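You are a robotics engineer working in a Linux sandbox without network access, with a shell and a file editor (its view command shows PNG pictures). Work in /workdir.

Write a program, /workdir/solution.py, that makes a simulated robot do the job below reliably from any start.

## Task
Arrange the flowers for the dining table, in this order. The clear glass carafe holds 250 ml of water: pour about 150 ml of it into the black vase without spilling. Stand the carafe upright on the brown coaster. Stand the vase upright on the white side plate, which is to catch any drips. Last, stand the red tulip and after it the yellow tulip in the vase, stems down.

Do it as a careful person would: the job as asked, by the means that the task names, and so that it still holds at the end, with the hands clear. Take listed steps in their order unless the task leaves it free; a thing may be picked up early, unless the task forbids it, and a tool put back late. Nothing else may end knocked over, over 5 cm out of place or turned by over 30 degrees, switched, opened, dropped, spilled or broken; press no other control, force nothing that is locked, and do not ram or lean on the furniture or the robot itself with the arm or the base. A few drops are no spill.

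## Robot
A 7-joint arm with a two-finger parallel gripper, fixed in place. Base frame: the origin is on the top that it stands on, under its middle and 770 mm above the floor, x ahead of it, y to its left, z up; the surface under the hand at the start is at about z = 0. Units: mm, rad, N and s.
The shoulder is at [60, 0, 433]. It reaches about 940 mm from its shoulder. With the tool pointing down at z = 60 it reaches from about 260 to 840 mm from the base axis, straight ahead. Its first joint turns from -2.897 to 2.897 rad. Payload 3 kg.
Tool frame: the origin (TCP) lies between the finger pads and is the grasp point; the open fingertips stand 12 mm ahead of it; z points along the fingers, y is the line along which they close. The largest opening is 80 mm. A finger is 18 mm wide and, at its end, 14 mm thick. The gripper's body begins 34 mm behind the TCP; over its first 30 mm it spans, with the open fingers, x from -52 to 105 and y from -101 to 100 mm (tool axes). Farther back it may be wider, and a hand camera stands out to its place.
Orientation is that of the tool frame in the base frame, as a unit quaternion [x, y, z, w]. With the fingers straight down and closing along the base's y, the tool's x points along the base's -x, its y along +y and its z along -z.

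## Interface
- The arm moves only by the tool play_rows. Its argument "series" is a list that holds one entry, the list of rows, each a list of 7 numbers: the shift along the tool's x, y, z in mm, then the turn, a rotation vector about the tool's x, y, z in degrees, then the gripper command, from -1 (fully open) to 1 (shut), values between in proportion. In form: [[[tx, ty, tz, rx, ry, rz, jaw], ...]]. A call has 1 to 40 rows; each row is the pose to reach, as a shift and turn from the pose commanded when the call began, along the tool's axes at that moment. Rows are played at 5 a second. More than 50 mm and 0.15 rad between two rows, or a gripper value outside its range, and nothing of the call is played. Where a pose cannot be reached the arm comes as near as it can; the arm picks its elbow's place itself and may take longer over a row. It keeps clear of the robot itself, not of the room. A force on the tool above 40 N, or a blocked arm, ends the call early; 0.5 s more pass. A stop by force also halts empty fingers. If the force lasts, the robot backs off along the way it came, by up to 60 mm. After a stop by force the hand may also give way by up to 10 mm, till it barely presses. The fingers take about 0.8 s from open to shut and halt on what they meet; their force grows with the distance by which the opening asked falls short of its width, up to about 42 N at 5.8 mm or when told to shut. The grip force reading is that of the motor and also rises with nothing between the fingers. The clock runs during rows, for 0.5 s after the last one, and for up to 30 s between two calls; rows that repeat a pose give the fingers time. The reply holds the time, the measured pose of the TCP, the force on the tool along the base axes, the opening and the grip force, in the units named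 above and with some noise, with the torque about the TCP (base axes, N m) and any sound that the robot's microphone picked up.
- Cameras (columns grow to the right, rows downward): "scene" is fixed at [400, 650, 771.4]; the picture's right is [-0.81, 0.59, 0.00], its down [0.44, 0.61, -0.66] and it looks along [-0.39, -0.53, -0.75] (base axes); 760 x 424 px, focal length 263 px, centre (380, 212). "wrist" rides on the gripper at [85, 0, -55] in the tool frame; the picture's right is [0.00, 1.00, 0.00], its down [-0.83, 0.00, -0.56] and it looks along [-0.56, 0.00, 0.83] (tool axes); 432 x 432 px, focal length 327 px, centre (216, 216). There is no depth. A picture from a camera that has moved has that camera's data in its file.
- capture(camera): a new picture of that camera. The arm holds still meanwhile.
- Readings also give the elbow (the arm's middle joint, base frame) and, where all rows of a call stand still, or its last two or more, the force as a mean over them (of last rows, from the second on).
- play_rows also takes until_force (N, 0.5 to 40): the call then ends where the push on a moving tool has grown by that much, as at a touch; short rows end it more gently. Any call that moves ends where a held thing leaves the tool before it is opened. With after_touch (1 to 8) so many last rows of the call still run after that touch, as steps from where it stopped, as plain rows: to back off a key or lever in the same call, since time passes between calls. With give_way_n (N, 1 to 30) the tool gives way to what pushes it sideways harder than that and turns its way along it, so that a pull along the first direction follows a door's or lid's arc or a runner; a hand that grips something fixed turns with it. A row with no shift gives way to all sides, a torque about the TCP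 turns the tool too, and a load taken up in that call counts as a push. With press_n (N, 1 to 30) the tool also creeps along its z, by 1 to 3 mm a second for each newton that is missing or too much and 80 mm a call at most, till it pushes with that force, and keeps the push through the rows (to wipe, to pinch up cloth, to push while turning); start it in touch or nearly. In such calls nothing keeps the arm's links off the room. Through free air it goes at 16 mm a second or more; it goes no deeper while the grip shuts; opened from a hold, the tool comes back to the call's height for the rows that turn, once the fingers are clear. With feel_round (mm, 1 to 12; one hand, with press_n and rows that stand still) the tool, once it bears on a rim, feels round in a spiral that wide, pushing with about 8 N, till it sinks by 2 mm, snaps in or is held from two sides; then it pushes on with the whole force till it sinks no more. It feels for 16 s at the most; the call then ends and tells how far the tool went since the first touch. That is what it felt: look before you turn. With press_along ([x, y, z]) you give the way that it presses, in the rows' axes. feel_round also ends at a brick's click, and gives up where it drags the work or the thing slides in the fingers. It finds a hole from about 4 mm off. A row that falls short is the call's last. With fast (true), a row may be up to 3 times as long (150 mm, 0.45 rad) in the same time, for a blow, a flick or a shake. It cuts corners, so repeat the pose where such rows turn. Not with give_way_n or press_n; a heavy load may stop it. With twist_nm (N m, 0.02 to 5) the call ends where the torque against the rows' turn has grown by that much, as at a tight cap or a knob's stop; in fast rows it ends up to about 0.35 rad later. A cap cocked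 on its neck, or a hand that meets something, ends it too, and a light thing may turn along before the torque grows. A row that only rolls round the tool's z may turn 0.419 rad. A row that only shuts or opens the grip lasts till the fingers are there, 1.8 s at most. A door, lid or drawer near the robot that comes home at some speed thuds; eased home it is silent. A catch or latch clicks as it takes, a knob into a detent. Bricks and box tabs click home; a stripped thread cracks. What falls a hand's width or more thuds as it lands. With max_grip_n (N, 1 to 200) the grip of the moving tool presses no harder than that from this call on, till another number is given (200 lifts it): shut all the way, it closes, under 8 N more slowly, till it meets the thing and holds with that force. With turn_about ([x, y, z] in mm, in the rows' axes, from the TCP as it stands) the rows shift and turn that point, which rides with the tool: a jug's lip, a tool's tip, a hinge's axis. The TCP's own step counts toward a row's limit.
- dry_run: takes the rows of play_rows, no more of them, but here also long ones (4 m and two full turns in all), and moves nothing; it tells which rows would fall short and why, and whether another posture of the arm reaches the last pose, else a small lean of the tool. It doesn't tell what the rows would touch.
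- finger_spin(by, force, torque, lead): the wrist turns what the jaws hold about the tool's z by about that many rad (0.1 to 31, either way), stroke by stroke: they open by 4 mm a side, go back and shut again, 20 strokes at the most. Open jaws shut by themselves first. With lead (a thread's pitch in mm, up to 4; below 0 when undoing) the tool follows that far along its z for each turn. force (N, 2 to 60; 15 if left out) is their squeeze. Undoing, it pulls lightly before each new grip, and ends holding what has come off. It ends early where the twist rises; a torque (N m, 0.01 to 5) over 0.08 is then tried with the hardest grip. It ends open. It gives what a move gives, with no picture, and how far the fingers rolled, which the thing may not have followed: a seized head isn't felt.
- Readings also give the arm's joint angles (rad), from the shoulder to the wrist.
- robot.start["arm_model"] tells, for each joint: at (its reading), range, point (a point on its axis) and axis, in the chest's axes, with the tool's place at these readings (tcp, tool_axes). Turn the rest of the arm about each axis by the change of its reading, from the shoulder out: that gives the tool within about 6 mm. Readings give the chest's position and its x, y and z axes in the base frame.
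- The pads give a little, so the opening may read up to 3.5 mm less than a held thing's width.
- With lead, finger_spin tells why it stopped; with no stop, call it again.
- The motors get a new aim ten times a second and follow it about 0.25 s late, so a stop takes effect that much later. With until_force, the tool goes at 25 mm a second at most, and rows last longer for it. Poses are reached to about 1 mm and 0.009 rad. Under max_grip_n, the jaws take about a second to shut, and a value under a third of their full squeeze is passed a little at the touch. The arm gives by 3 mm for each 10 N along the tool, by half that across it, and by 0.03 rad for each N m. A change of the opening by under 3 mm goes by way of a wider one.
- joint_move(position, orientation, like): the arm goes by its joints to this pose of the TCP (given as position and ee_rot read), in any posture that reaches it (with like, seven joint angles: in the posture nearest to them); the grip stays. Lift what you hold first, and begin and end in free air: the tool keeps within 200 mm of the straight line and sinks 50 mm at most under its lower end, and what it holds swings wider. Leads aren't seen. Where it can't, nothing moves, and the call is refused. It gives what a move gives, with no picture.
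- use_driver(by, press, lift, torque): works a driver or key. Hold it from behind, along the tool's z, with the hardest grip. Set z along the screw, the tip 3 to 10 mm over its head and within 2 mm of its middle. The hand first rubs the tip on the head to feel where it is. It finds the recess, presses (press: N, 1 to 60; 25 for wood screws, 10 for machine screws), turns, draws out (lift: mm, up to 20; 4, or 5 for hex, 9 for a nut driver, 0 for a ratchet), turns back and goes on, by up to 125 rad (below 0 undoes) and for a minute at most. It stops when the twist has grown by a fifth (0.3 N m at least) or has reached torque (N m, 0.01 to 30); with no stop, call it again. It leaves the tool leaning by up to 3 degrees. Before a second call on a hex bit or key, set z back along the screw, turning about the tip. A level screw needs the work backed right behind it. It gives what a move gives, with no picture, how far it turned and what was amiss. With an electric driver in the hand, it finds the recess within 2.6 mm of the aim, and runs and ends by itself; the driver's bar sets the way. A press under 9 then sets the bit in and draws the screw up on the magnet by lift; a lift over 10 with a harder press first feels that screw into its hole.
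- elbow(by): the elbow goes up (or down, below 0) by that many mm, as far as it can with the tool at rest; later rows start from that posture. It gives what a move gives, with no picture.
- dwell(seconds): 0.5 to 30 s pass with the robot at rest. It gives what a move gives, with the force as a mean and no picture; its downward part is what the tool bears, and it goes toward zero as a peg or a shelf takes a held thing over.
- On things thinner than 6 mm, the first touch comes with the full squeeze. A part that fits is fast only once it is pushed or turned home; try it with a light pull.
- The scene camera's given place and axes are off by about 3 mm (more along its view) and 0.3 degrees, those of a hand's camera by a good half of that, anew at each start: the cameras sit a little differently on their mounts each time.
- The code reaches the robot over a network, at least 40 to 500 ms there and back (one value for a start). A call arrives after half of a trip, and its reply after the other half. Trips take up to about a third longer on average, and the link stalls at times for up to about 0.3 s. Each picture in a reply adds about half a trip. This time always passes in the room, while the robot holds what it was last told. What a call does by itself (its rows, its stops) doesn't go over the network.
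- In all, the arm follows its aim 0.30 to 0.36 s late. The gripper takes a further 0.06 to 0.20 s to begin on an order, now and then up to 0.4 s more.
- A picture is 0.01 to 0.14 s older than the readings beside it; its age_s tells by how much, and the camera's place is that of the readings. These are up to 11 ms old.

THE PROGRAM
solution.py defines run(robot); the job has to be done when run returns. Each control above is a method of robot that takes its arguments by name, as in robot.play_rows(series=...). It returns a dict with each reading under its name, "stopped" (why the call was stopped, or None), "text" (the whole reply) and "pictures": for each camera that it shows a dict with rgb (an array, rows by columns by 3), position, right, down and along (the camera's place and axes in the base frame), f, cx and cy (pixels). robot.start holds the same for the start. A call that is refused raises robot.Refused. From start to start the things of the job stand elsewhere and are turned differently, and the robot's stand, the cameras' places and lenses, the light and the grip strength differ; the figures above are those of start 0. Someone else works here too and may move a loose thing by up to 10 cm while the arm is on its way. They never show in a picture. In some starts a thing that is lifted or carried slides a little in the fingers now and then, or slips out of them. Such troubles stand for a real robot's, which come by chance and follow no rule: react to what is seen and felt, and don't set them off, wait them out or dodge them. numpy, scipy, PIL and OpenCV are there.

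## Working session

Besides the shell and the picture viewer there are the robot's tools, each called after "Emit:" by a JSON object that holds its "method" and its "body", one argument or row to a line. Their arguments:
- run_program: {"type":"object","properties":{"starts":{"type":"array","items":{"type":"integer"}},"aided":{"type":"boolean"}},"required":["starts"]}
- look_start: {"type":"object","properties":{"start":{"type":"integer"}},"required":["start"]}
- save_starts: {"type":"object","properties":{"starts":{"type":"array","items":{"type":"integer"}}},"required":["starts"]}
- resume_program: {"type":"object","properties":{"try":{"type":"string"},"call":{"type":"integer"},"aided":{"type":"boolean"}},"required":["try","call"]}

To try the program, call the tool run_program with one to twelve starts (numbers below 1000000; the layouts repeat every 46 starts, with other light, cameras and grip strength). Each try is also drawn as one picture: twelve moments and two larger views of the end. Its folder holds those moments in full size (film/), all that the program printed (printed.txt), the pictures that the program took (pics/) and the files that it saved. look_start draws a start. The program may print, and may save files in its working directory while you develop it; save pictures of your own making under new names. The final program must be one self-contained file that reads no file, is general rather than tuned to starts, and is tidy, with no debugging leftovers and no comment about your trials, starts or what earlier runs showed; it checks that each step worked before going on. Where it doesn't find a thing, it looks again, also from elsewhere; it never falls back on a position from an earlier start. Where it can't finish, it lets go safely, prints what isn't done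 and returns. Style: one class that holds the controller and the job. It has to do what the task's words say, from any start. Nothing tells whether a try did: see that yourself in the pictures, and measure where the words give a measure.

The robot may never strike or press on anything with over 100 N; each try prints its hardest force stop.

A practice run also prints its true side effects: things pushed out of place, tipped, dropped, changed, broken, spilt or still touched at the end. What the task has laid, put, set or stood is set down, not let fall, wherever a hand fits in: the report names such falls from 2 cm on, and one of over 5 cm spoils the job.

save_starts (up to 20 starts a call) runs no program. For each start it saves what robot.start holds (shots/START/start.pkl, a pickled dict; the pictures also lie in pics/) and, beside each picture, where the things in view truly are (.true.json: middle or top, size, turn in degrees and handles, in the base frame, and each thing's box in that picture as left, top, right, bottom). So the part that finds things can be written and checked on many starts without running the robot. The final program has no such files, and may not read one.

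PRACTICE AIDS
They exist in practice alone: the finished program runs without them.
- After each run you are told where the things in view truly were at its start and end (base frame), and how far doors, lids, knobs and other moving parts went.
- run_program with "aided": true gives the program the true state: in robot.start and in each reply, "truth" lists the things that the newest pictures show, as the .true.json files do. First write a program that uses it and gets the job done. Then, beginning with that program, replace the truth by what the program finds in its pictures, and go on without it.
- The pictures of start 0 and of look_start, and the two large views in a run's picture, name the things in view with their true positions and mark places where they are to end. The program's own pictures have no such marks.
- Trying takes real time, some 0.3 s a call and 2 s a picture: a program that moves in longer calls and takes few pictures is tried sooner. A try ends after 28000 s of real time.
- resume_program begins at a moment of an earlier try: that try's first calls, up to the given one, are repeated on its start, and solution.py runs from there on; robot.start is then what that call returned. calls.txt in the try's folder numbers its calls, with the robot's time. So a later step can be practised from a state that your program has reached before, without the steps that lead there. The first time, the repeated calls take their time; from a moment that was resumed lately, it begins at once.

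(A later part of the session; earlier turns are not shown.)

Emit:
{"method": "run_program", "body": {
  "starts": [13,24,22,15,33,31],
  "aided": true
}}

```text
start 13: the program ran to its end; ended at 867 s after 442 calls; force stops 0; side effects: none; picture: runs/023_start13/film.png
truly, at the start (base frame, mm): carafe middle [634.0, -128.0, 125.0], turned 67.0 degrees; vase middle [494.0, -62.0, 100.0], turned -44.0 degrees; coaster middle [511.0, 334.0, 3.0], turned -52.0 degrees; side plate top [255.0, 249.0, 6.0], turned 80.0 degrees; tulip middle [439.0, -312.0, 8.0], turned -135.0 degrees; tulip middle [361.0, -390.0, 9.0], turned -135.0 degrees
truly, at the end (base frame, mm): carafe middle [513.0, 337.0, 131.0], turned 110.0 degrees; vase middle [257.0, 250.0, 106.0], turned 55.0 degrees; coaster middle [510.0, 335.0, 3.0], turned -52.0 degrees; tulip middle [233.0, 253.0, 182.0], turned -165.0 degrees; tulip middle [64.0, 626.0, 16.0], turned 41.0 degrees; potted succulent middle [13.0, 351.0, 112.0], turned -128.0 degrees; side plate middle [254.0, 249.0, 10.0], turned 80.0 degrees
poured 141 ml
trying to stand the yellow tulip in the vase: the yellow tulip can't be seen in the vase
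trying to stand the yellow tulip in the vase: the yellow tulip didn't stay where it was seen
trying to stand the yellow tulip in the vase: the yellow tulip didn't stay where it was seen
trying to stand the yellow tulip in the vase: the yellow tulip didn't stay where it was seen
trying to stand the yellow tulip in the vase: the yellow tulip didn't stay where it was seen
trying to stand the yellow tulip in the vase: the yellow tulip didn't stay where it was seen
trying to stand the yellow tulip in the vase: the yellow tulip didn't stay where it was seen
trying to stand the yellow tulip in the vase: the yellow tulip didn't stay where it was seen
not done: stand the yellow tulip in the vase

start 24: the program ran to its end; ended at 643 s after 264 calls; force stops 0; side effects: none; picture: runs/023_start24/film.png
truly, at the start (base frame, mm): carafe middle [685.0, 589.0, 125.0], turned -126.0 degrees; vase middle [378.0, 247.0, 100.0], turned -14.0 degrees; coaster middle [301.0, 605.0, 3.0], turned -10.0 degrees; side plate top [4.0, 293.0, 6.0], turned 111.0 degrees; tulip middle [531.0, 90.0, 8.0], turned -90.0 degrees; tulip middle [531.0, -21.0, 9.0], turned -90.0 degrees
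truly, at the end (base frame, mm): carafe middle [300.0, 604.0, 131.0], turned -56.0 degrees; vase middle [4.0, 292.0, 106.0], turned 18.0 degrees; coaster middle [302.0, 605.0, 3.0], turned -10.0 degrees; tulip middle [-15.0, 278.0, 182.0], turned -123.0 degrees; tulip middle [29.0, 292.0, 183.0], turned 150.0 degrees
poured 155 ml
trying to stand the vase on the plate: the vase touched something on its way
all done

start 22: the program ran to its end; ended at 479 s after 195 calls; force stops 0; side effects: none; picture: runs/023_start22/film.png
truly, at the start (base frame, mm): carafe middle [617.0, -138.0, 125.0], turned 80.0 degrees; vase middle [418.0, 19.0, 100.0], turned 65.0 degrees; coaster middle [555.0, 270.0, 3.0], turned 42.0 degrees; side plate top [249.0, 284.0, 6.0], turned 38.0 degrees; tulip middle [439.0, -312.0, 8.0], turned -135.0 degrees; tulip middle [361.0, -390.0, 9.0], turned -135.0 degrees
truly, at the end (base frame, mm): carafe middle [556.0, 268.0, 131.0], turned 124.0 degrees; vase middle [249.0, 284.0, 106.0], turned 145.0 degrees; coaster middle [555.0, 270.0, 3.0], turned 42.0 degrees; side plate top [249.0, 285.0, 6.0], turned 39.0 degrees; tulip middle [228.0, 297.0, 186.0], turned -152.0 degrees; vase top [249.0, 284.0, 14.0], turned 145.0 degrees; tulip middle [248.0, 308.0, 194.0], turned 97.0 degrees
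poured 146 ml
all done

start 15: the program ran to its end; ended at 613 s after 310 calls; force stops 0; side effects: none; picture: runs/023_start15/film.png
truly, at the start (base frame, mm): carafe middle [707.0, -182.0, 125.0], turned -102.0 degrees; vase middle [460.0, -310.0, 100.0], turned 139.0 degrees; coaster middle [360.0, -136.0, 3.0], turned -96.0 degrees; side plate top [55.0, -300.0, 6.0], turned -68.0 degrees; tulip middle [531.0, -510.0, 8.0], turned -90.0 degrees; tulip middle [531.0, -621.0, 9.0], turned -90.0 degrees
truly, at the end (base frame, mm): carafe middle [358.0, -125.0, 131.0], turned 119.0 degrees; vase middle [54.0, -297.0, 106.0], turned 103.0 degrees; coaster middle [361.0, -137.0, 3.0], turned -96.0 degrees; side plate top [55.0, -300.0, 6.0], turned -68.0 degrees; tulip middle [62.0, -275.0, 182.0], turned -136.0 degrees; tulip middle [26.0, -291.0, 195.0], turned 113.0 degrees
poured 146 ml
trying to stand the vase on the plate: the vase touched something on its way
trying to stand the red tulip in the vase: the red tulip slipped out of the fingers
all done

start 33: the program ran to its end; ended at 491 s after 213 calls; force stops 0; side effects: none; picture: runs/023_start33/film.png
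truly, at the start (base frame, mm): carafe middle [455.0, 359.0, 125.0], turned 153.0 degrees; vase middle [525.0, 98.0, 100.0], turned -69.0 degrees; coaster middle [388.0, -23.0, 3.0], turned -114.0 degrees; side plate top [318.0, -283.0, 6.0], turned 70.0 degrees; tulip middle [736.0, 15.0, 8.0], turned -45.0 degrees; tulip middle [814.0, -63.0, 9.0], turned -45.0 degrees
truly, at the end (base frame, mm): carafe middle [387.0, -23.0, 131.0], turned -64.0 degrees; vase middle [318.0, -285.0, 106.0], turned -126.0 degrees; coaster middle [388.0, -24.0, 3.0], turned -114.0 degrees; tulip middle [308.0, -264.0, 182.0], turned 147.0 degrees; tulip middle [289.0, -288.0, 194.0], turned 128.0 degrees
poured 141 ml
all done

start 31: the program ran to its end; ended at 530 s after 259 calls; force stops 0; side effects: none; picture: runs/023_start31/film.png
truly, at the start (base frame, mm): carafe middle [632.0, 467.0, 125.0], turned -9.0 degrees; vase middle [284.0, 337.0, 100.0], turned 72.0 degrees; coaster middle [70.0, 631.0, 3.0], turned -64.0 degrees; side plate top [33.0, 287.0, 6.0], turned -1.0 degrees; tulip middle [481.0, 90.0, 8.0], turned -90.0 degrees; tulip middle [481.0, -21.0, 9.0], turned -90.0 degrees
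truly, at the end (base frame, mm): carafe middle [69.0, 637.0, 131.0], turned 10.0 degrees; vase middle [34.0, 286.0, 106.0], turned 97.0 degrees; coaster middle [71.0, 630.0, 3.0], turned -64.0 degrees; side plate top [33.0, 287.0, 6.0], turned -1.0 degrees; tulip middle [12.0, 278.0, 185.0], turned -98.0 degrees; vase top [34.0, 286.0, 14.0], turned 97.0 degrees; tulip middle [19.0, 299.0, 194.0], turned 145.0 degrees
poured 150 ml
trying to stand the vase on the plate: the vase touched something on its way
all done
```

```bash
cd /workdir; ls; ls runs | tail -8; wc -l dev/*.py
```

```text
dev
pics
runs
shots
solution.py
start0
022_start34
022_start35
023_start13
023_start15
023_start22
023_start24
023_start31
023_start33
    53 dev/base.py
    10 dev/brief.py
     8 dev/build.py
    20 dev/data.py
    87 dev/e1.py
   158 dev/e2.py
    22 dev/e3.py
   151 dev/e4.py
    14 dev/ev1.py
    21 dev/ev2.py
    20 dev/ev3.py
    22 dev/ev4.py
    96 dev/fake.py
  1421 dev/full.py
    13 dev/head.py
    31 dev/k2.py
    31 dev/kin.py
   214 dev/lib.py
    14 dev/mont.py
   190 dev/p_geom.py
    19 dev/p_init.py
   603 dev/p_job.py
   580 dev/p_job_v22.py
   204 dev/p_motion.py
   261 dev/p_vision.py
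   131 dev/p_ways.py
   130 dev/p_ways_v22.py
    11 dev/show.py
     9 dev/sub.py
    24 dev/t1.py
    18 dev/t2.py
    13 dev/t3.py
    16 dev/t4.py
    14 dev/t5.py
    11 dev/t6.py
    19 dev/t7.py
    16 dev/t8.py
    36 dev/t_collect.py
    52 dev/trace.py
    24 dev/vis.py
    45 dev/x.py
    29 dev/x_pinch.py
  4861 total
```

```bash
cd /workdir; cat dev/p_job.py
```

```text
    # ------------------------------------------------------------ looking

    def look(self, camera, blank=None):
        """A view from a camera, without the robot and without a round thing that is held or named as blank."""
        picture, load = self.robot.capture(camera=camera)["pictures"][camera], ()
        if blank:
            load = load_of(blank, inverse(upright(self.places[blank], 0.0)) @ self.tool)
        elif self.held and self.held["name"] not in TULIPS:
            load = load_of(self.held["name"], self.held["hold"])
        return make_view(picture, self.joints, self.reading["gripper_width"], load)

    def survey(self, names, attempt=0):
        """Sweep the hand's camera over the table from high up, and take the likeliest place for each of names."""
        views, side = [], 1 if self.joints[0] > 0 else -1
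        for i, azimuth in enumerate(side * np.linspace(1.4, -1.4, 5) * (1, 1.35, 0.75)[attempt % 3]):
            self.travel(np.array([azimuth, -0.15 + 0.2 * (attempt % 3), 0, 1.45 - 0.15 * (attempt % 3), 0, 2.22, 0]), self.room())
            views += [self.look(camera) for camera in (("wrist",) if i % 4 else ("wrist", "scene"))]
        self.table = find_table(views)
        if not self.table.any():
            raise RuntimeError("found no table")
        for name in names:
            area = ndimage.binary_dilation(self.table, iterations=18) if attempt and name in TULIPS else self.table
            self.votes[name] = np.zeros(area.shape)
            self.votes[name][area] = evidence(views, name, PLAN[area], 8)
            self.places.pop(name, None)
            if self.guess(name):
                self.locate(views, name, 15)
        known = [(x, y, z, radius + 10) for name in self.places for x, y, radius, bottom, top in self.posts(name)
                 for z in np.arange(bottom + 10, top + 5, 30)]
        self.clutter = find_clutter(views, self.table, np.reshape(known, (-1, 4)))
        outward, corners = circle(1, count=16)[:, :2], np.array([SHOULDER, *self.places.values()])[:, :2]
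        self.bounds = np.c_[outward, (corners @ outward.T).max(0) + 430]

    def guess(self, name):
        """Take the place that the last survey favours for a thing, never the same one twice; False if there is none."""
        votes = self.votes.get(name, np.zeros(1))
        if votes.max() < 0.15:
            return False
        self.places[name] = PLAN[np.unravel_index(votes.argmax(), votes.shape)]
        self.headings.setdefault(name, 0.0)
        votes[np.linalg.norm(PLAN - self.places[name], axis=2) < 70] = 0
        return True

    def sighting(self, views, name, reach):
        """Where the views show a thing within reach of its last place: place, heading and their vote."""
        place = self.places[name]
        if name not in TULIPS:
            found, vote = pinpoint(views, name, place, reach)
            return found, 0.0, vote
        head, vote = find_head(views, name, grid(at(place, 18), reach + 40, 4))
        base, heading, green = trace_tulip(views, name, head)
        return base, heading, min(vote, green - 0.2)

    def locate(self, views, name, reach=130, needed=0.25):
        """Update a thing's place from the views; False if they don't show it."""
        place, heading, vote = self.sighting(views, name, reach)
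        if vote > needed:
            self.places[name], self.headings[name] = place, heading
        return vote > needed

    def look_at(self, target, distance, attempt=0):
        """A view of target from above; later attempts look from other sides."""
        choices = []
        for lean in (0.1, 0.35, 0.6, 0.85):
            for side in np.arange(4) * np.pi / 2:
                for spin in np.arange(4) * np.pi / 2:
                    axes = turn(2, yaw_of(target - SHOULDER) + side) @ turn(1, np.pi - lean) @ turn(2, spin)
                    frame = pose(target - distance * axes[:, 2], axes) @ inverse(pose(CAMERA_PLACE, CAMERA_AXES))
                    cost = 0.25 * lean if not attempt else abs(lean - 0.35) + 0.3 * abs(wrap(side - attempt * np.pi / 2))
                    choices.append((None, frame, cost))
        self.go_to_best(self.begin(choices, self.room(), 2), self.room(), "a place to look from")
        return self.look("wrist")

    def find(self, name):
        """Make sure of a thing's place from close by. If it isn't there, look from elsewhere, and then all over."""
        height, distance = CLOSE_LOOKS[name]
        for attempt in range(3):
            if attempt or name not in self.places:
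                self.survey([other for other in THINGS if other == name or other not in self.places], attempt)
            for candidate in range(3):
                if name not in self.places or (candidate and not self.guess(name)):
                    break
                for side in range(2):
                    target = self.places[name] + height * UP
                    view = self.look_at(target, distance + 110 * side, side * (attempt + 1))
                    if self.locate([view], name, 130 + 70 * side, 0.45):
                        if np.linalg.norm((self.places[name] - target)[:2]) > 70:
                            self.locate([self.look_at(self.places[name] + height * UP, distance)], name)
                        return
        self.places.pop(name, None)
        raise RuntimeError(f"didn't find the {name}")

    def watch(self, views=None, names=None):
        """Check whether things are still where they were; the names of those that show elsewhere."""
        views, moved = views or [self.look("scene")], []
        for name in names or [name for name in self.places if name not in self.standing and not self.covered(name)]:
            place = self.places[name]
            middle = place + 35 * level(self.headings[name]) if name in TULIPS else place
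            here = evidence(views, name, grid(middle, 8, 4), 8)
            if here.max() < 0.2:
                found, heading, vote = self.sighting(views, name, 125)
                if vote > max(here.max() + 0.3, 0.45) and np.linalg.norm(found - place) > (18 if here.all() else 50):
                    print(f"the {name} has been moved")
                    self.places[name], self.headings[name] = found, heading
                    self.placed.discard(name)
                    moved.append(name)
        return moved

    def check_unmoved(self, but=None):
        """Break the step off if anything has been moved, so that it is looked at from close by before it counts."""
        if set(self.watch()) - {but}:
            raise RuntimeError("things aren't where they were")

    def find_in_vase(self, name):
        """Whether a tulip stands in the vase; also notes which others do, where their heads are, and the vase."""
        heads = grid(np.zeros(3), 150, 4)
        heads[:, 2] = VASE_FLOOR + np.sqrt((STEM + HEAD / 2) ** 2 - 1.7 * (heads ** 2).sum(1))
        views, expected = [], [tulip for tulip in TULIPS if tulip in (name, *self.standing)]
        for attempt in range(3):
            views.append(self.look_at(self.places["vase"] + 260 * UP, 400, attempt))
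            if not attempt:
                self.locate(views, "vase", 15)
                views.append(self.look("scene"))
                self.watch(views[1:])
            found = {tulip: find_head(views, tulip, self.places["vase"] + heads) for tulip in expected}
            seen = {tulip: place for tulip, (place, vote) in found.items() if vote > 0.9}
            if len(seen) == len(expected):
                break
        self.places = {other: place for other, place in self.places.items() if other not in self.standing} | seen
        self.standing = list(seen)
        return name in seen

    def covered(self, mat):
        """Whether this is a mat with something on it."""
        return mat in MATS.values() and mat in self.places and any(
            np.linalg.norm((self.places[name] - self.places[mat])[:2]) < POSTS[name][0][0] + POSTS[mat][0][0] - 20
            for name in MATS if name in self.places)

    def spot_for(self, name):
        """Where a thing is to stand on its mat."""
        return clear_of_stand(at(self.places[MATS[name]], BASE_TOP), max(OUTLINES[name])[0])

    def find_on_mat(self, name):
        """Whether a thing stands on the middle of its mat."""
        self.find(name)
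        if self.covered(MATS[name]):
            self.watch([self.look("wrist", name)], [MATS[name]])
            if np.linalg.norm((self.places[name] - self.spot_for(name))[:2]) < 16:
                self.places[name] = at(self.places[name], BASE_TOP)
                self.placed.add(name)
        return name in self.placed

    # ------------------------------------------------------------ picking up and setting down

    def go_to_best(self, plans, room, what):
        """Travel to the beginning of the best plan that there is a way to."""
        for plan in plans[:4]:
            route = self.route(self.joints, plan.start, room)
            if route:
                self.travel(plan.start, room, route)
                return plan
        raise RuntimeError(f"the arm can't reach {what}")

    def frame_of(self, name, yaw):
        return lying(self.places[name], self.headings[name]) if name in TULIPS else upright(self.places[name], yaw)

    def plan_pick(self, name, by_foot=False):
        """Plans for reaching a thing and lifting it; their first label is the turn of its frame and the hold."""
        yaws = [0.0] if name in TULIPS else np.arange(0, 2 * np.pi, np.pi / (12 if name == "carafe" else 6))
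        choices = [((yaw, hold), approach(name, self.frame_of(name, yaw) @ hold)[0], cost)
                   for yaw in yaws for hold, cost in holds(name, by_foot)]

        def way_in(plan):
            yaw, hold = plan.labels[0]
            frames = approach(name, self.frame_of(name, yaw) @ hold)
            return [(None, between(frames + [shifted(frames[-1], LIFT[name] * UP)]), 0)]

        fingers = [(0, side * (OPENING[name] / 2 + 8), -14, 18) for side in (1, -1)]
        plans = self.begin(choices, self.room(), 8 if name in TULIPS else 4)
        return self.extend(plans, way_in, self.room(fingers, near=TULIPS if name in TULIPS else [name]), 120)

    def widening(self, plans, onward):
        """What onward makes of the best plans, or of more of them if that isn't good."""
        found = []
        for some in (plans[:20], plans[20:]):
            if some and not (found and found[0].cost < 0.6):
                found = sorted(found + onward(some), key=lambda plan: plan.cost)
        return found

    def pick_up(self, name, onward, by_foot=False):
        """Grip a thing in a way that suits what onward makes of the plans, and lift it a little."""
        doubted = False
        for _ in range(4):
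            plan = self.go_to_best(self.widening(self.plan_pick(name, by_foot), onward), self.room(), f"the {name}")
            (yaw, hold), planned = plan.labels[0], self.frame_of(name, 0)
            self.set_opening(OPENING[name])
            self.check_unmoved(but=name)
            if not self.locate([self.look("wrist")], name) and not doubted:
                doubted = True
                self.find(name)
                continue
            change = abs(self.frame_of(name, 0) - planned)
            if change[:3, 3].max() < 20 and change[:3, :3].max() < 0.15 and self.reach_in(name, yaw, hold):
                break
        else:
            raise RuntimeError(f"the {name} didn't stay where it was seen")
        self.set_opening(0, 3)
        width, (least, most) = self.reading["gripper_width"], GRIPPED_WIDTH[name]
        if not least < width < most:
            self.withdraw(name)
            raise RuntimeError(f"the fingers closed to {width:.0f} mm, not on the {name}")
        self.held = {"name": name, "hold": hold, "width": width, "by foot": by_foot, "from": self.frame_of(name, yaw)}
        del self.places[name]
        self.play([shifted(self.tool, LIFT[name] * UP)], step=12)
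        if name not in TULIPS:
            self.balance()

    def reach_in(self, name, yaw, hold):
        """Bring the open fingers round a thing; False, with the hand back out, if it has moved meanwhile."""
        outside, lined_up, grasp = approach(name, self.frame_of(name, yaw) @ hold)
        self.play([lined_up], step=18)
        self.settle(lined_up)
        if (name == "carafe" and self.watch([self.look("wrist")], [name])) or self.play([grasp], step=4, touch=2.5):
            self.play([lined_up, outside], step=12)
            return False
        return True

    def balance(self):
        """Find from the torque how the held thing hangs, correct the hold, and bring the thing upright."""
        name = self.held["name"]
        for least in (0.03, 0.05, 0.05):
            forces, moments = zip(*[(self.weigh(0.5), self.reading["moment"]) for _ in range(6)])
            weight, moment = np.mean(forces), np.mean(moments, 0)
            thing = self.tool @ inverse(self.held["hold"])
            if weight < FIRST_WEIGHT[name] + (1 if name == "vase" else -1) * self.poured * NEWTON_PER_ML - 1:
                self.set_down(at(thing[:3, 3], 0))
                raise RuntimeError(f"the {name} doesn't hang free in the fingers")
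            expected = apply(thing, CENTRE_OF_MASS[name] * UP) - self.tool[:3, 3]
            offset = 1000 * np.array([moment[1], -moment[0]]) / weight
            felt = at(offset, -np.sqrt(max(expected @ expected - offset @ offset, 1)))
            twist = Rotation.from_rotvec(self.tool[:3, :3].T @ np.cross(unit(felt), unit(expected)))
            if twist.magnitude() < least:
                return
            self.held["hold"] = self.held["hold"] @ pose(np.zeros(3), twist.as_matrix())
            self.settle(upright(thing[:3, 3], yaw_of(thing[:3, 0])) @ self.held["hold"])

    def lower(self, frame, force):
        """Lower the held thing till it meets something, slowly near frame; how far above frame that was."""
        if not self.play([shifted(frame, 10 * UP)], step=5, touch=force):
            if not self.play([shifted(frame, -25 * UP)], step=1.6, touch=force):
                raise RuntimeError(f"the {self.held['name']} met nothing to stand on")
        return self.tool[2, 3] - frame[2, 3]

    def set_down(self, place):
        """Hand the weight of the held thing over to what it touches, and let go."""
        for _ in range(14):
            bearing = self.weigh(0.7)
            if bearing < 1:
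                return self.release(place)
            self.play([shifted(self.tool, -np.clip(0.3 * bearing, 0.8, 2.5) * UP)], step=2)
        raise RuntimeError(f"the {self.held['name']} doesn't come to rest")

    def release(self, place):
        """Open the fingers bit by bit, so that the thing settles between them, and draw the hand back."""
        name, width, slid = self.held["name"], self.reading["gripper_width"], self.slid()
        self.held, self.places[name] = None, place
        for more in (4, 9):
            self.set_opening(min(width + more, 80), 3)
< truncated lines 270-321 >
...                     yield label, swing(start, goal, height, bulge) @ flat, cost + more

            found += self.extend(group, choices, self.room(load_of(name, hold), [name], near), keep)
        return sorted(found, key=lambda plan: plan.cost)

    def plan_setting(self, plans, name, spot):
        """Continue plans by carrying a thing to just over a spot, lowering it and drawing the hand back."""
        goals = [(yaw, upright(spot + HOVER[name] * UP, yaw), 0) for yaw in np.arange(0, 2 * np.pi, np.pi / 8)]

        def way_out(plan):
            over = tool_pose(plan.end)
            return [(None, between([over] + withdrawal(name, shifted(over, -(HOVER[name] + self.slid()) * UP))), 0)]

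        return self.extend(self.plan_carry(plans, name, goals, [MATS[name]]), way_out, self.room(gone=[name]))

    def carry(self, planner, what):
        """Take the first stage of the best plan from here. The vase goes slowly, and stops at a touch."""
        name = self.held["name"]
        self.check_unmoved()
        for _ in range(3):
            plans = planner(self.from_here())
            if not plans:
                break
            if not self.play(plans[0].ways[0], step=22, step_angle=0.09, touch=3.5 if name == "vase" else None):
                self.check_unmoved()
                return plans[0]
            self.ease_vase()
        raise RuntimeError(f"the arm can't carry the {name} to {what}")

    def ease_vase(self):
        """A vase that has slid down and touched is stood on the table for a new grip; over the plate it is held higher."""
        foot = at((self.tool @ inverse(self.held["hold"]))[:3, 3], 0)
        away = foot - self.places["plate"]
        if np.linalg.norm(away) < 135:
            self.held["hold"] = shifted(self.held["hold"], 8 * UP)
            self.play([shifted(self.tool, 8 * UP)], step=5)
        else:
            aside = max(170 - np.linalg.norm(away), 0) * unit(away)
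            self.play([shifted(self.tool, aside + 4 * UP)], step=4)
            self.set_down(foot + aside)
            raise RuntimeError("the vase touched something on its way")

    def touch_down(self, name, spot, what):
        """Carry the held thing to where the function spot says and lower it; how far above that spot it touched."""
        plan = self.carry(lambda plans: self.plan_setting(plans, name, spot()), what)
        self.balance()
        goal = upright(spot(), plan.labels[0]) @ self.held["hold"]
        self.settle(shifted(goal, HOVER[name] * UP))
        return self.lower(goal, 3)

    # ------------------------------------------------------------ the job

    def plan_pour(self, plans):
        """Continue plans by carrying the carafe to the vase, tipping it, and standing it on the coaster."""
        if not plans:
            return []
        vase, hold = self.places["vase"], self.hold_in(plans[0])
        load, tilts = load_of("carafe", hold), np.r_[7:101:7, 100:-1:-10].astype(float)
        tipping = self.room(load, gone=["carafe"], near=["vase"])
        goals = [((yaw, side), pouring(vase, yaw, side, 0.0), 0) for yaw in np.arange(0, 2 * np.pi, np.pi / 8) for side in (1, -1)
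                 if self.begin([(None, pouring(vase, yaw, side, 100.0) @ hold, 0)], tipping, 1)]
        plans = self.plan_carry(plans, "carafe", goals, keep=150)
        plans = self.extend(plans, lambda plan: [(None, pouring(vase, *plan.labels[-1], tilts) @ hold, 0)], tipping, 16)
        return self.plan_setting(plans, "carafe", self.spot_for("carafe"))

    def pour(self):
        """Tip the held carafe over the vase in small steps until it has lost the weight of the water asked for."""
        yaw, side = self.carry(self.plan_pour, "the vase").labels[0]
        self.balance()

        def tip_to(degrees, pace):
            self.play(pouring(self.places["vase"], yaw, side, np.array(degrees, float)) @ self.held["hold"], 15, pace)

        def tilt():
            return np.degrees(np.arccos((self.tool @ inverse(self.held["hold"]))[2, 2]))

        def weigh_out(seconds):
            return (self.full_weight - self.weigh(seconds)) / NEWTON_PER_ML

        def tip_back(end):
            tip_to(np.r_[min(tilt(), 86):end:-4, end], 0.06)

        try:
            tip_to(np.r_[0:80:6], 0.07)
            if self.full_weight is None:
                self.full_weight = self.weigh(20)
            if "vase" in self.watch():
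                raise RuntimeError("the vase isn't under the lip any more")
            tip_to([82, 86], 0.03)
            while self.poured < POUR_ML - 10 and tilt() < 108:
                before = tilt()
                tip_to([before + np.clip((POUR_ML - self.poured) / ML_PER_DEGREE / 2, 0.2, 2)], 0.01)
                self.weigh(3)
                weighed = weigh_out(3 if self.poured < 90 else 8)
                foreseen = self.poured + ML_PER_DEGREE * max(tilt() - before, 0)
                self.poured = (weighed + foreseen) / 2 if self.poured > 25 and abs(weighed - foreseen) < 25 else weighed
            tip_back(78)
            self.poured = weigh_out(20)
        finally:
            if self.held:
                tip_back(0)
        print(f"poured {self.poured:.0f} ml")
        if self.poured < POUR_ML - 20:
            raise RuntimeError("too little water has run out")

    def water_vase(self, name):
        for needed in ("coaster", "vase", name):
            if not self.covered(needed):
                self.find(needed)
        self.pick_up(name, self.plan_pour)
        self.pour()

    def move_to_mat(self, name):
        if not self.held:
            if self.find_on_mat(name):
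                return
            if not self.covered(MATS[name]):
                self.find(MATS[name])
            self.pick_up(name, lambda plans: self.plan_setting(plans, name, self.spot_for(name)))
        if self.touch_down(name, lambda: self.spot_for(name), f"the {MATS[name]}") > 10:
            self.play([shifted(self.tool, 15 * UP)], step=5)
            raise RuntimeError(f"the {name} met something higher than the middle of the {MATS[name]}")
        self.set_down(self.spot_for(name))
        if not self.find_on_mat(name):
            raise RuntimeError(f"the {name} stands off the middle of the {MATS[name]}")

    def insertions(self):
        """The ways into the vase, clear of a tulip that is there already: the poses, and what speaks against them."""
        vase = self.places["vase"]
        for yaw in np.arange(0, 2 * np.pi, np.pi / 12):
            entry, foot, lean, cost = np.zeros(3), -28 * level(yaw), 0.28, 0
            for other in self.standing:
                taken = yaw_of(self.places[other] - vase)
                apart = wrap(yaw - taken)
                foot, lean = 15 * level(taken + np.copysign(np.pi / 2, apart)) - 8 * level(taken), 0.08
                entry, cost = 0.6 * foot, 0.25 * abs(abs(apart) - 0.9)
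            yield np.array(insertion(vase, yaw, entry, foot, lean)), cost

    def plan_lowering(self, plans, name, hold, near=()):
        """Continue plans that end at the vase, labelled with a way into it, by that way and by the hand's way back."""
        def way(plan):
            frames = list(plan.labels[-1] @ hold)
            return [(None, between([tool_pose(plan.end)] + frames + withdrawal(name, shifted(frames[-1], -12 * UP))), 0)]

        return self.extend(plans, way, self.room(SHUT_FINGERS, [name], near))

    def plan_insertion(self, name, hold):
        """Plans that begin with a tulip over the vase; only if there is no other may the hand brush the first one."""
        choices = [(frames, frames[0] @ hold, cost) for frames, cost in self.insertions()]
        plans = []
        for near in ((), self.standing):
            plans = plans or self.plan_lowering(self.begin(choices, self.room(SHUT_FINGERS, [name], near)), name, hold, near)
        return plans

    def plan_bringing(self, plans, name):
        """Continue plans by carrying an upright tulip to the vase and lowering it in."""
        goals = [(frames, shifted(frames[0], -130 * frames[0][:3, 0]), cost) for frames, cost in self.insertions()]
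        plans = self.plan_carry(plans, name, goals, keep=60, lowest=goals[0][1][2, 3])
        plans = [plan for hold, group in self.by_hold(plans) for plan in self.plan_lowering(group, name, hold)]
        return sorted(plans, key=lambda plan: plan.cost)

    def plan_laying(self, plans, name):
        """Continue plans by carrying a tulip, held by its foot, to a free place where its head is within reach."""
        base = self.held["from"][:3, 3] + STEM * self.held["from"][:3, 2] if self.held else self.places[name]
        heading, goals, posts = self.headings[name], [], self.room(gone=[name])[1] + STAND_POSTS
        for place in grid(at(base, 0), 420, 60).astype(float):
            for yaw in heading + np.array([0, 0.5, -0.5, 1, -1]):
                points = stem_points(place, yaw, [-STEM - 20, -200, -100, -15, HEAD + 20])
                cells = np.clip((points - PLAN[0, 0])[:, :2] / CELL, 0, len(PLAN) - 1).astype(int)
                balls = np.r_[points, [place + 150 * UP]][None], np.array([45, 45, 45, 45, 30, 120])
                if (450 < np.linalg.norm((place - SHOULDER)[:2]) < 740 and self.table[tuple(cells.T)].all()
                        and gap_to_posts(*balls, posts)[0] > 15):
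                    goals.append(((place, yaw), upright(place + LIFT[name] * UP, yaw), np.linalg.norm(place - base) / 500 + abs(yaw - heading) / 4))
        return self.plan_carry(plans, name, sorted(goals, key=lambda goal: goal[2])[:20], lying_flat=True)

    def plan_raising(self, plans, name):
        """Continue plans by turning a tulip upright where it lay, so that it hangs by its head from then on."""
        found, heading = [], self.headings[name]
        for hold, group in self.by_hold(plans):
            def choices(plan):
                start = tool_pose(plan.end) @ inverse(hold)
                outward = level(yaw_of(apply(start, STEM_GRIP * UP) - SHOULDER))
                for shift in (0 * UP, -140 * level(heading), 100 * outward):
                    for twist in (0, 0.8, -0.8, 1.6, -1.6):
                        yield None, raising(start, shift, heading + twist) @ hold, 0.1 * abs(twist) + 0.1 * (shift @ outward > 0)

            found += self.extend(group, choices, self.room(load_of(name, hold), [name], TULIPS))
        return sorted(found, key=lambda plan: plan.cost)

    def pick_tulip(self, name):
        """Pick a tulip up under its head; one that lies too far out for that is first fetched by its foot."""
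        def insertable(plans):
            return [plan._replace(cost=plan.cost + best.cost) for hold, group in self.by_hold(plans)
                    for best in self.plan_insertion(name, hold)[:1] for plan in group]

        def onward(plans):
            raised = self.plan_raising(plans, name)
            return self.plan_bringing(raised[:24], name) + insertable(
                [plan._replace(cost=plan.cost + more) for some, more in ((raised, 0.8), (plans, 2)) for plan in some])

        self.find(name)
        if not insertable(self.plan_pick(name)):
            self.pick_up(name, lambda plans: self.plan_laying(plans, name), by_foot=True)
            self.lay_down(*self.carry(lambda plans: self.plan_laying(plans, name), "a place within reach").labels[0])
            self.find(name)
        self.pick_up(name, onward)

    def bring_tulip(self, name):
        """Bring the held tulip over the vase, upright for as much of the way as the arm allows; its way in."""
        hold, raised = self.held["hold"], self.plan_raising(self.from_here(), name)
        brought = self.plan_bringing(raised, name)
        for way in brought[0].ways[:2] if brought else raised[0].ways if raised else []:
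            self.play(way, step=30, step_angle=0.11)
        plan = brought[0] if brought else self.go_to_best(self.plan_insertion(name, hold), self.room(load_of(name, hold)), "the vase")
        self.settle(plan.labels[-2][0] @ hold)
        return plan.labels[-2]

    def insert(self, name):
        """Lower the held tulip into the vase till its foot is on the floor, and let go."""
        frames = self.bring_tulip(name)
        self.check_unmoved()
        over, inside, leaning = frames @ self.held["hold"]
        floor = shifted(leaning, -12 * UP)
        try:
            if not self.play([inside, leaning], step=5, step_angle=0.03, touch=2.5):
                self.lower(floor, 2)
            if self.tool[2, 3] > floor[2, 3] + 30:
                raise RuntimeError(f"the {name} didn't reach the floor of the vase")
        except RuntimeError:
            if self.held:
                self.play([inside, over] if self.tool[2, 3] < inside[2, 3] else [over], step=12)
            raise
        self.standing.append(name)
        self.release(apply(frames[-1], (STEM + HEAD / 2) * UP) + 15 * leaning[:3, 2])

    def put_in_vase(self, name):
        if (name in self.places and name not in self.standing) or not self.find_in_vase(name):
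            self.pick_tulip(name)
            self.insert(name)
            if not self.find_in_vase(name):
                raise RuntimeError(f"the {name} can't be seen in the vase")

    def open_steps(self):
        """What remains to be done by all that is known: the words for each step, its method and the thing it handles."""
        steps = []
        if self.poured < POUR_ML - 20:
            steps.append((f"pour {POUR_ML:.0f} ml of water into the vase", self.water_vase, "carafe"))
        steps += [(f"stand the {name} on the {mat}", self.move_to_mat, name)
                  for name, mat in MATS.items() if name not in self.placed]
        return steps + [(f"stand the {name} in the vase", self.put_in_vase, name)
                        for name in TULIPS if name not in self.standing]

    def attempt(self, words, step, name):
        """Take a step; False, and a word on why, if something went wrong."""
        try:
            step(name)
        except RuntimeError as trouble:
            print(f"trying to {words}: {trouble}")
            return False
        return True

    def free_hand(self):
        """Put back what is held; False if that can't be done."""
        for _ in range(3):
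            if self.held:
                self.attempt(f"put the {self.held['name']} back", self.put_back, self.held["name"])
        return not self.held

    def run(self):
        """Take the first open step till none is left. After any trouble the step begins anew, with an empty hand."""
        tries = Counter()
        while self.open_steps():
            words, step, name = self.open_steps()[0]
            tries[words] += 1
            if tries[words] > TRIES or not (self.attempt(words, step, name) or self.free_hand()):
                break
        self.free_hand()
        left = "; ".join(words for words, _, _ in self.open_steps())
        print(f"not done: {left}" if left else "all done")


def run(robot):
    FlowerArranger(robot).run()
```

```bash
cd /workdir; sed -n 266,325p dev/p_job.py; cat dev/p_init.py
```

```text
        name, width, slid = self.held["name"], self.reading["gripper_width"], self.slid()
        self.held, self.places[name] = None, place
        for more in (4, 9):
            self.set_opening(min(width + more, 80), 3)
        if slid:
            self.play([shifted(self.tool, -slid * UP)], step=5, touch=2.5)
        self.withdraw(name)

    def slid(self):
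        """How far a held carafe has slid down in the fingers."""
        return self.held["hold"][2, 3] - NECK if self.held and self.held["name"] == "carafe" else 0

    def withdraw(self, name):
        self.set_opening(OPENING[name] + (15 if name in TULIPS else 0), 3)
        self.play(withdrawal(name, self.tool), step=14)

    def put_back(self, name):
        """Set the held thing down where it was picked up."""
        hold, frame = self.held["hold"], self.held["from"]
        if name in TULIPS:
            room = self.room(load_of(name, hold))
            self.go_to_best(self.begin([(None, shifted(frame, 70 * UP) @ hold, 0)], room), room, "the table")
            self.lay_down(at(apply(frame, STEM * UP), 0), self.headings[name])
        else:
            self.touch_down(name, lambda: frame[:3, 3], "its old place")
            self.set_down(frame[:3, 3])

    def lay_down(self, place, yaw):
        name = self.held["name"]
        self.play([approach(name, lying(place, yaw) @ self.held["hold"])[-1]], step=4, touch=2.5)
        self.headings[name] = yaw
        self.release(place)

    def hold_in(self, plan):
        return self.held["hold"] if self.held else plan.labels[0][1]

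    def by_hold(self, plans):
        """The holds that plans use, each with its plans."""
        groups = {}
        for plan in plans:
            groups.setdefault(self.hold_in(plan).tobytes(), (self.hold_in(plan), []))[1].append(plan)
        return groups.values()

    def plan_carry(self, plans, name, goals, near=(), keep=24, lowest=0, lying_flat=False):
        """Continue plans by each kind of carry to each of the goals (label, upright pose of the thing, cost)."""
        found = []
        for hold, group in self.by_hold(plans):
            flat = lying(np.zeros(3), 0.0) @ hold if lying_flat else hold

            def choices(plan):
                start = tool_pose(plan.end) @ inverse(flat)
                for label, goal, cost in goals:
                    ends = np.array([start, goal])
                    if abs(wrap(np.diff(yaw_of(ends[:, :3, 0]) - yaw_of(ends[:, :3, 3] - SHOULDER))[0])) < 2.3:
                        for height, bulge, more in carries(name, lowest):
                            yield label, swing(start, goal, height, bulge) @ flat, cost + more

            found += self.extend(group, choices, self.room(load_of(name, hold), [name], near), keep)
        return sorted(found, key=lambda plan: plan.cost)



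class FlowerArranger:
    """The controller and the job."""

    def __init__(self, robot):
        self.robot, self.reading = robot, robot.start
        self.jaw = -1.0
        self.held = None        # name, hold and width of what is in the fingers
        self.places = {}        # foot of a round thing, base of a lying tulip's head, middle of a standing one's
        self.headings = {}      # of the lying tulips
        self.standing = []      # the tulips in the vase
        self.placed = set()     # the things that have been seen standing on their mats
        self.votes = {}         # for each thing, how much speaks for each place on the table
        self.table, self.clutter = None, []
        self.bounds = np.array([[1.0, 0, 2000]])
        self.full_weight, self.poured = None, 0.0
        self.random = np.random.default_rng(0)
```

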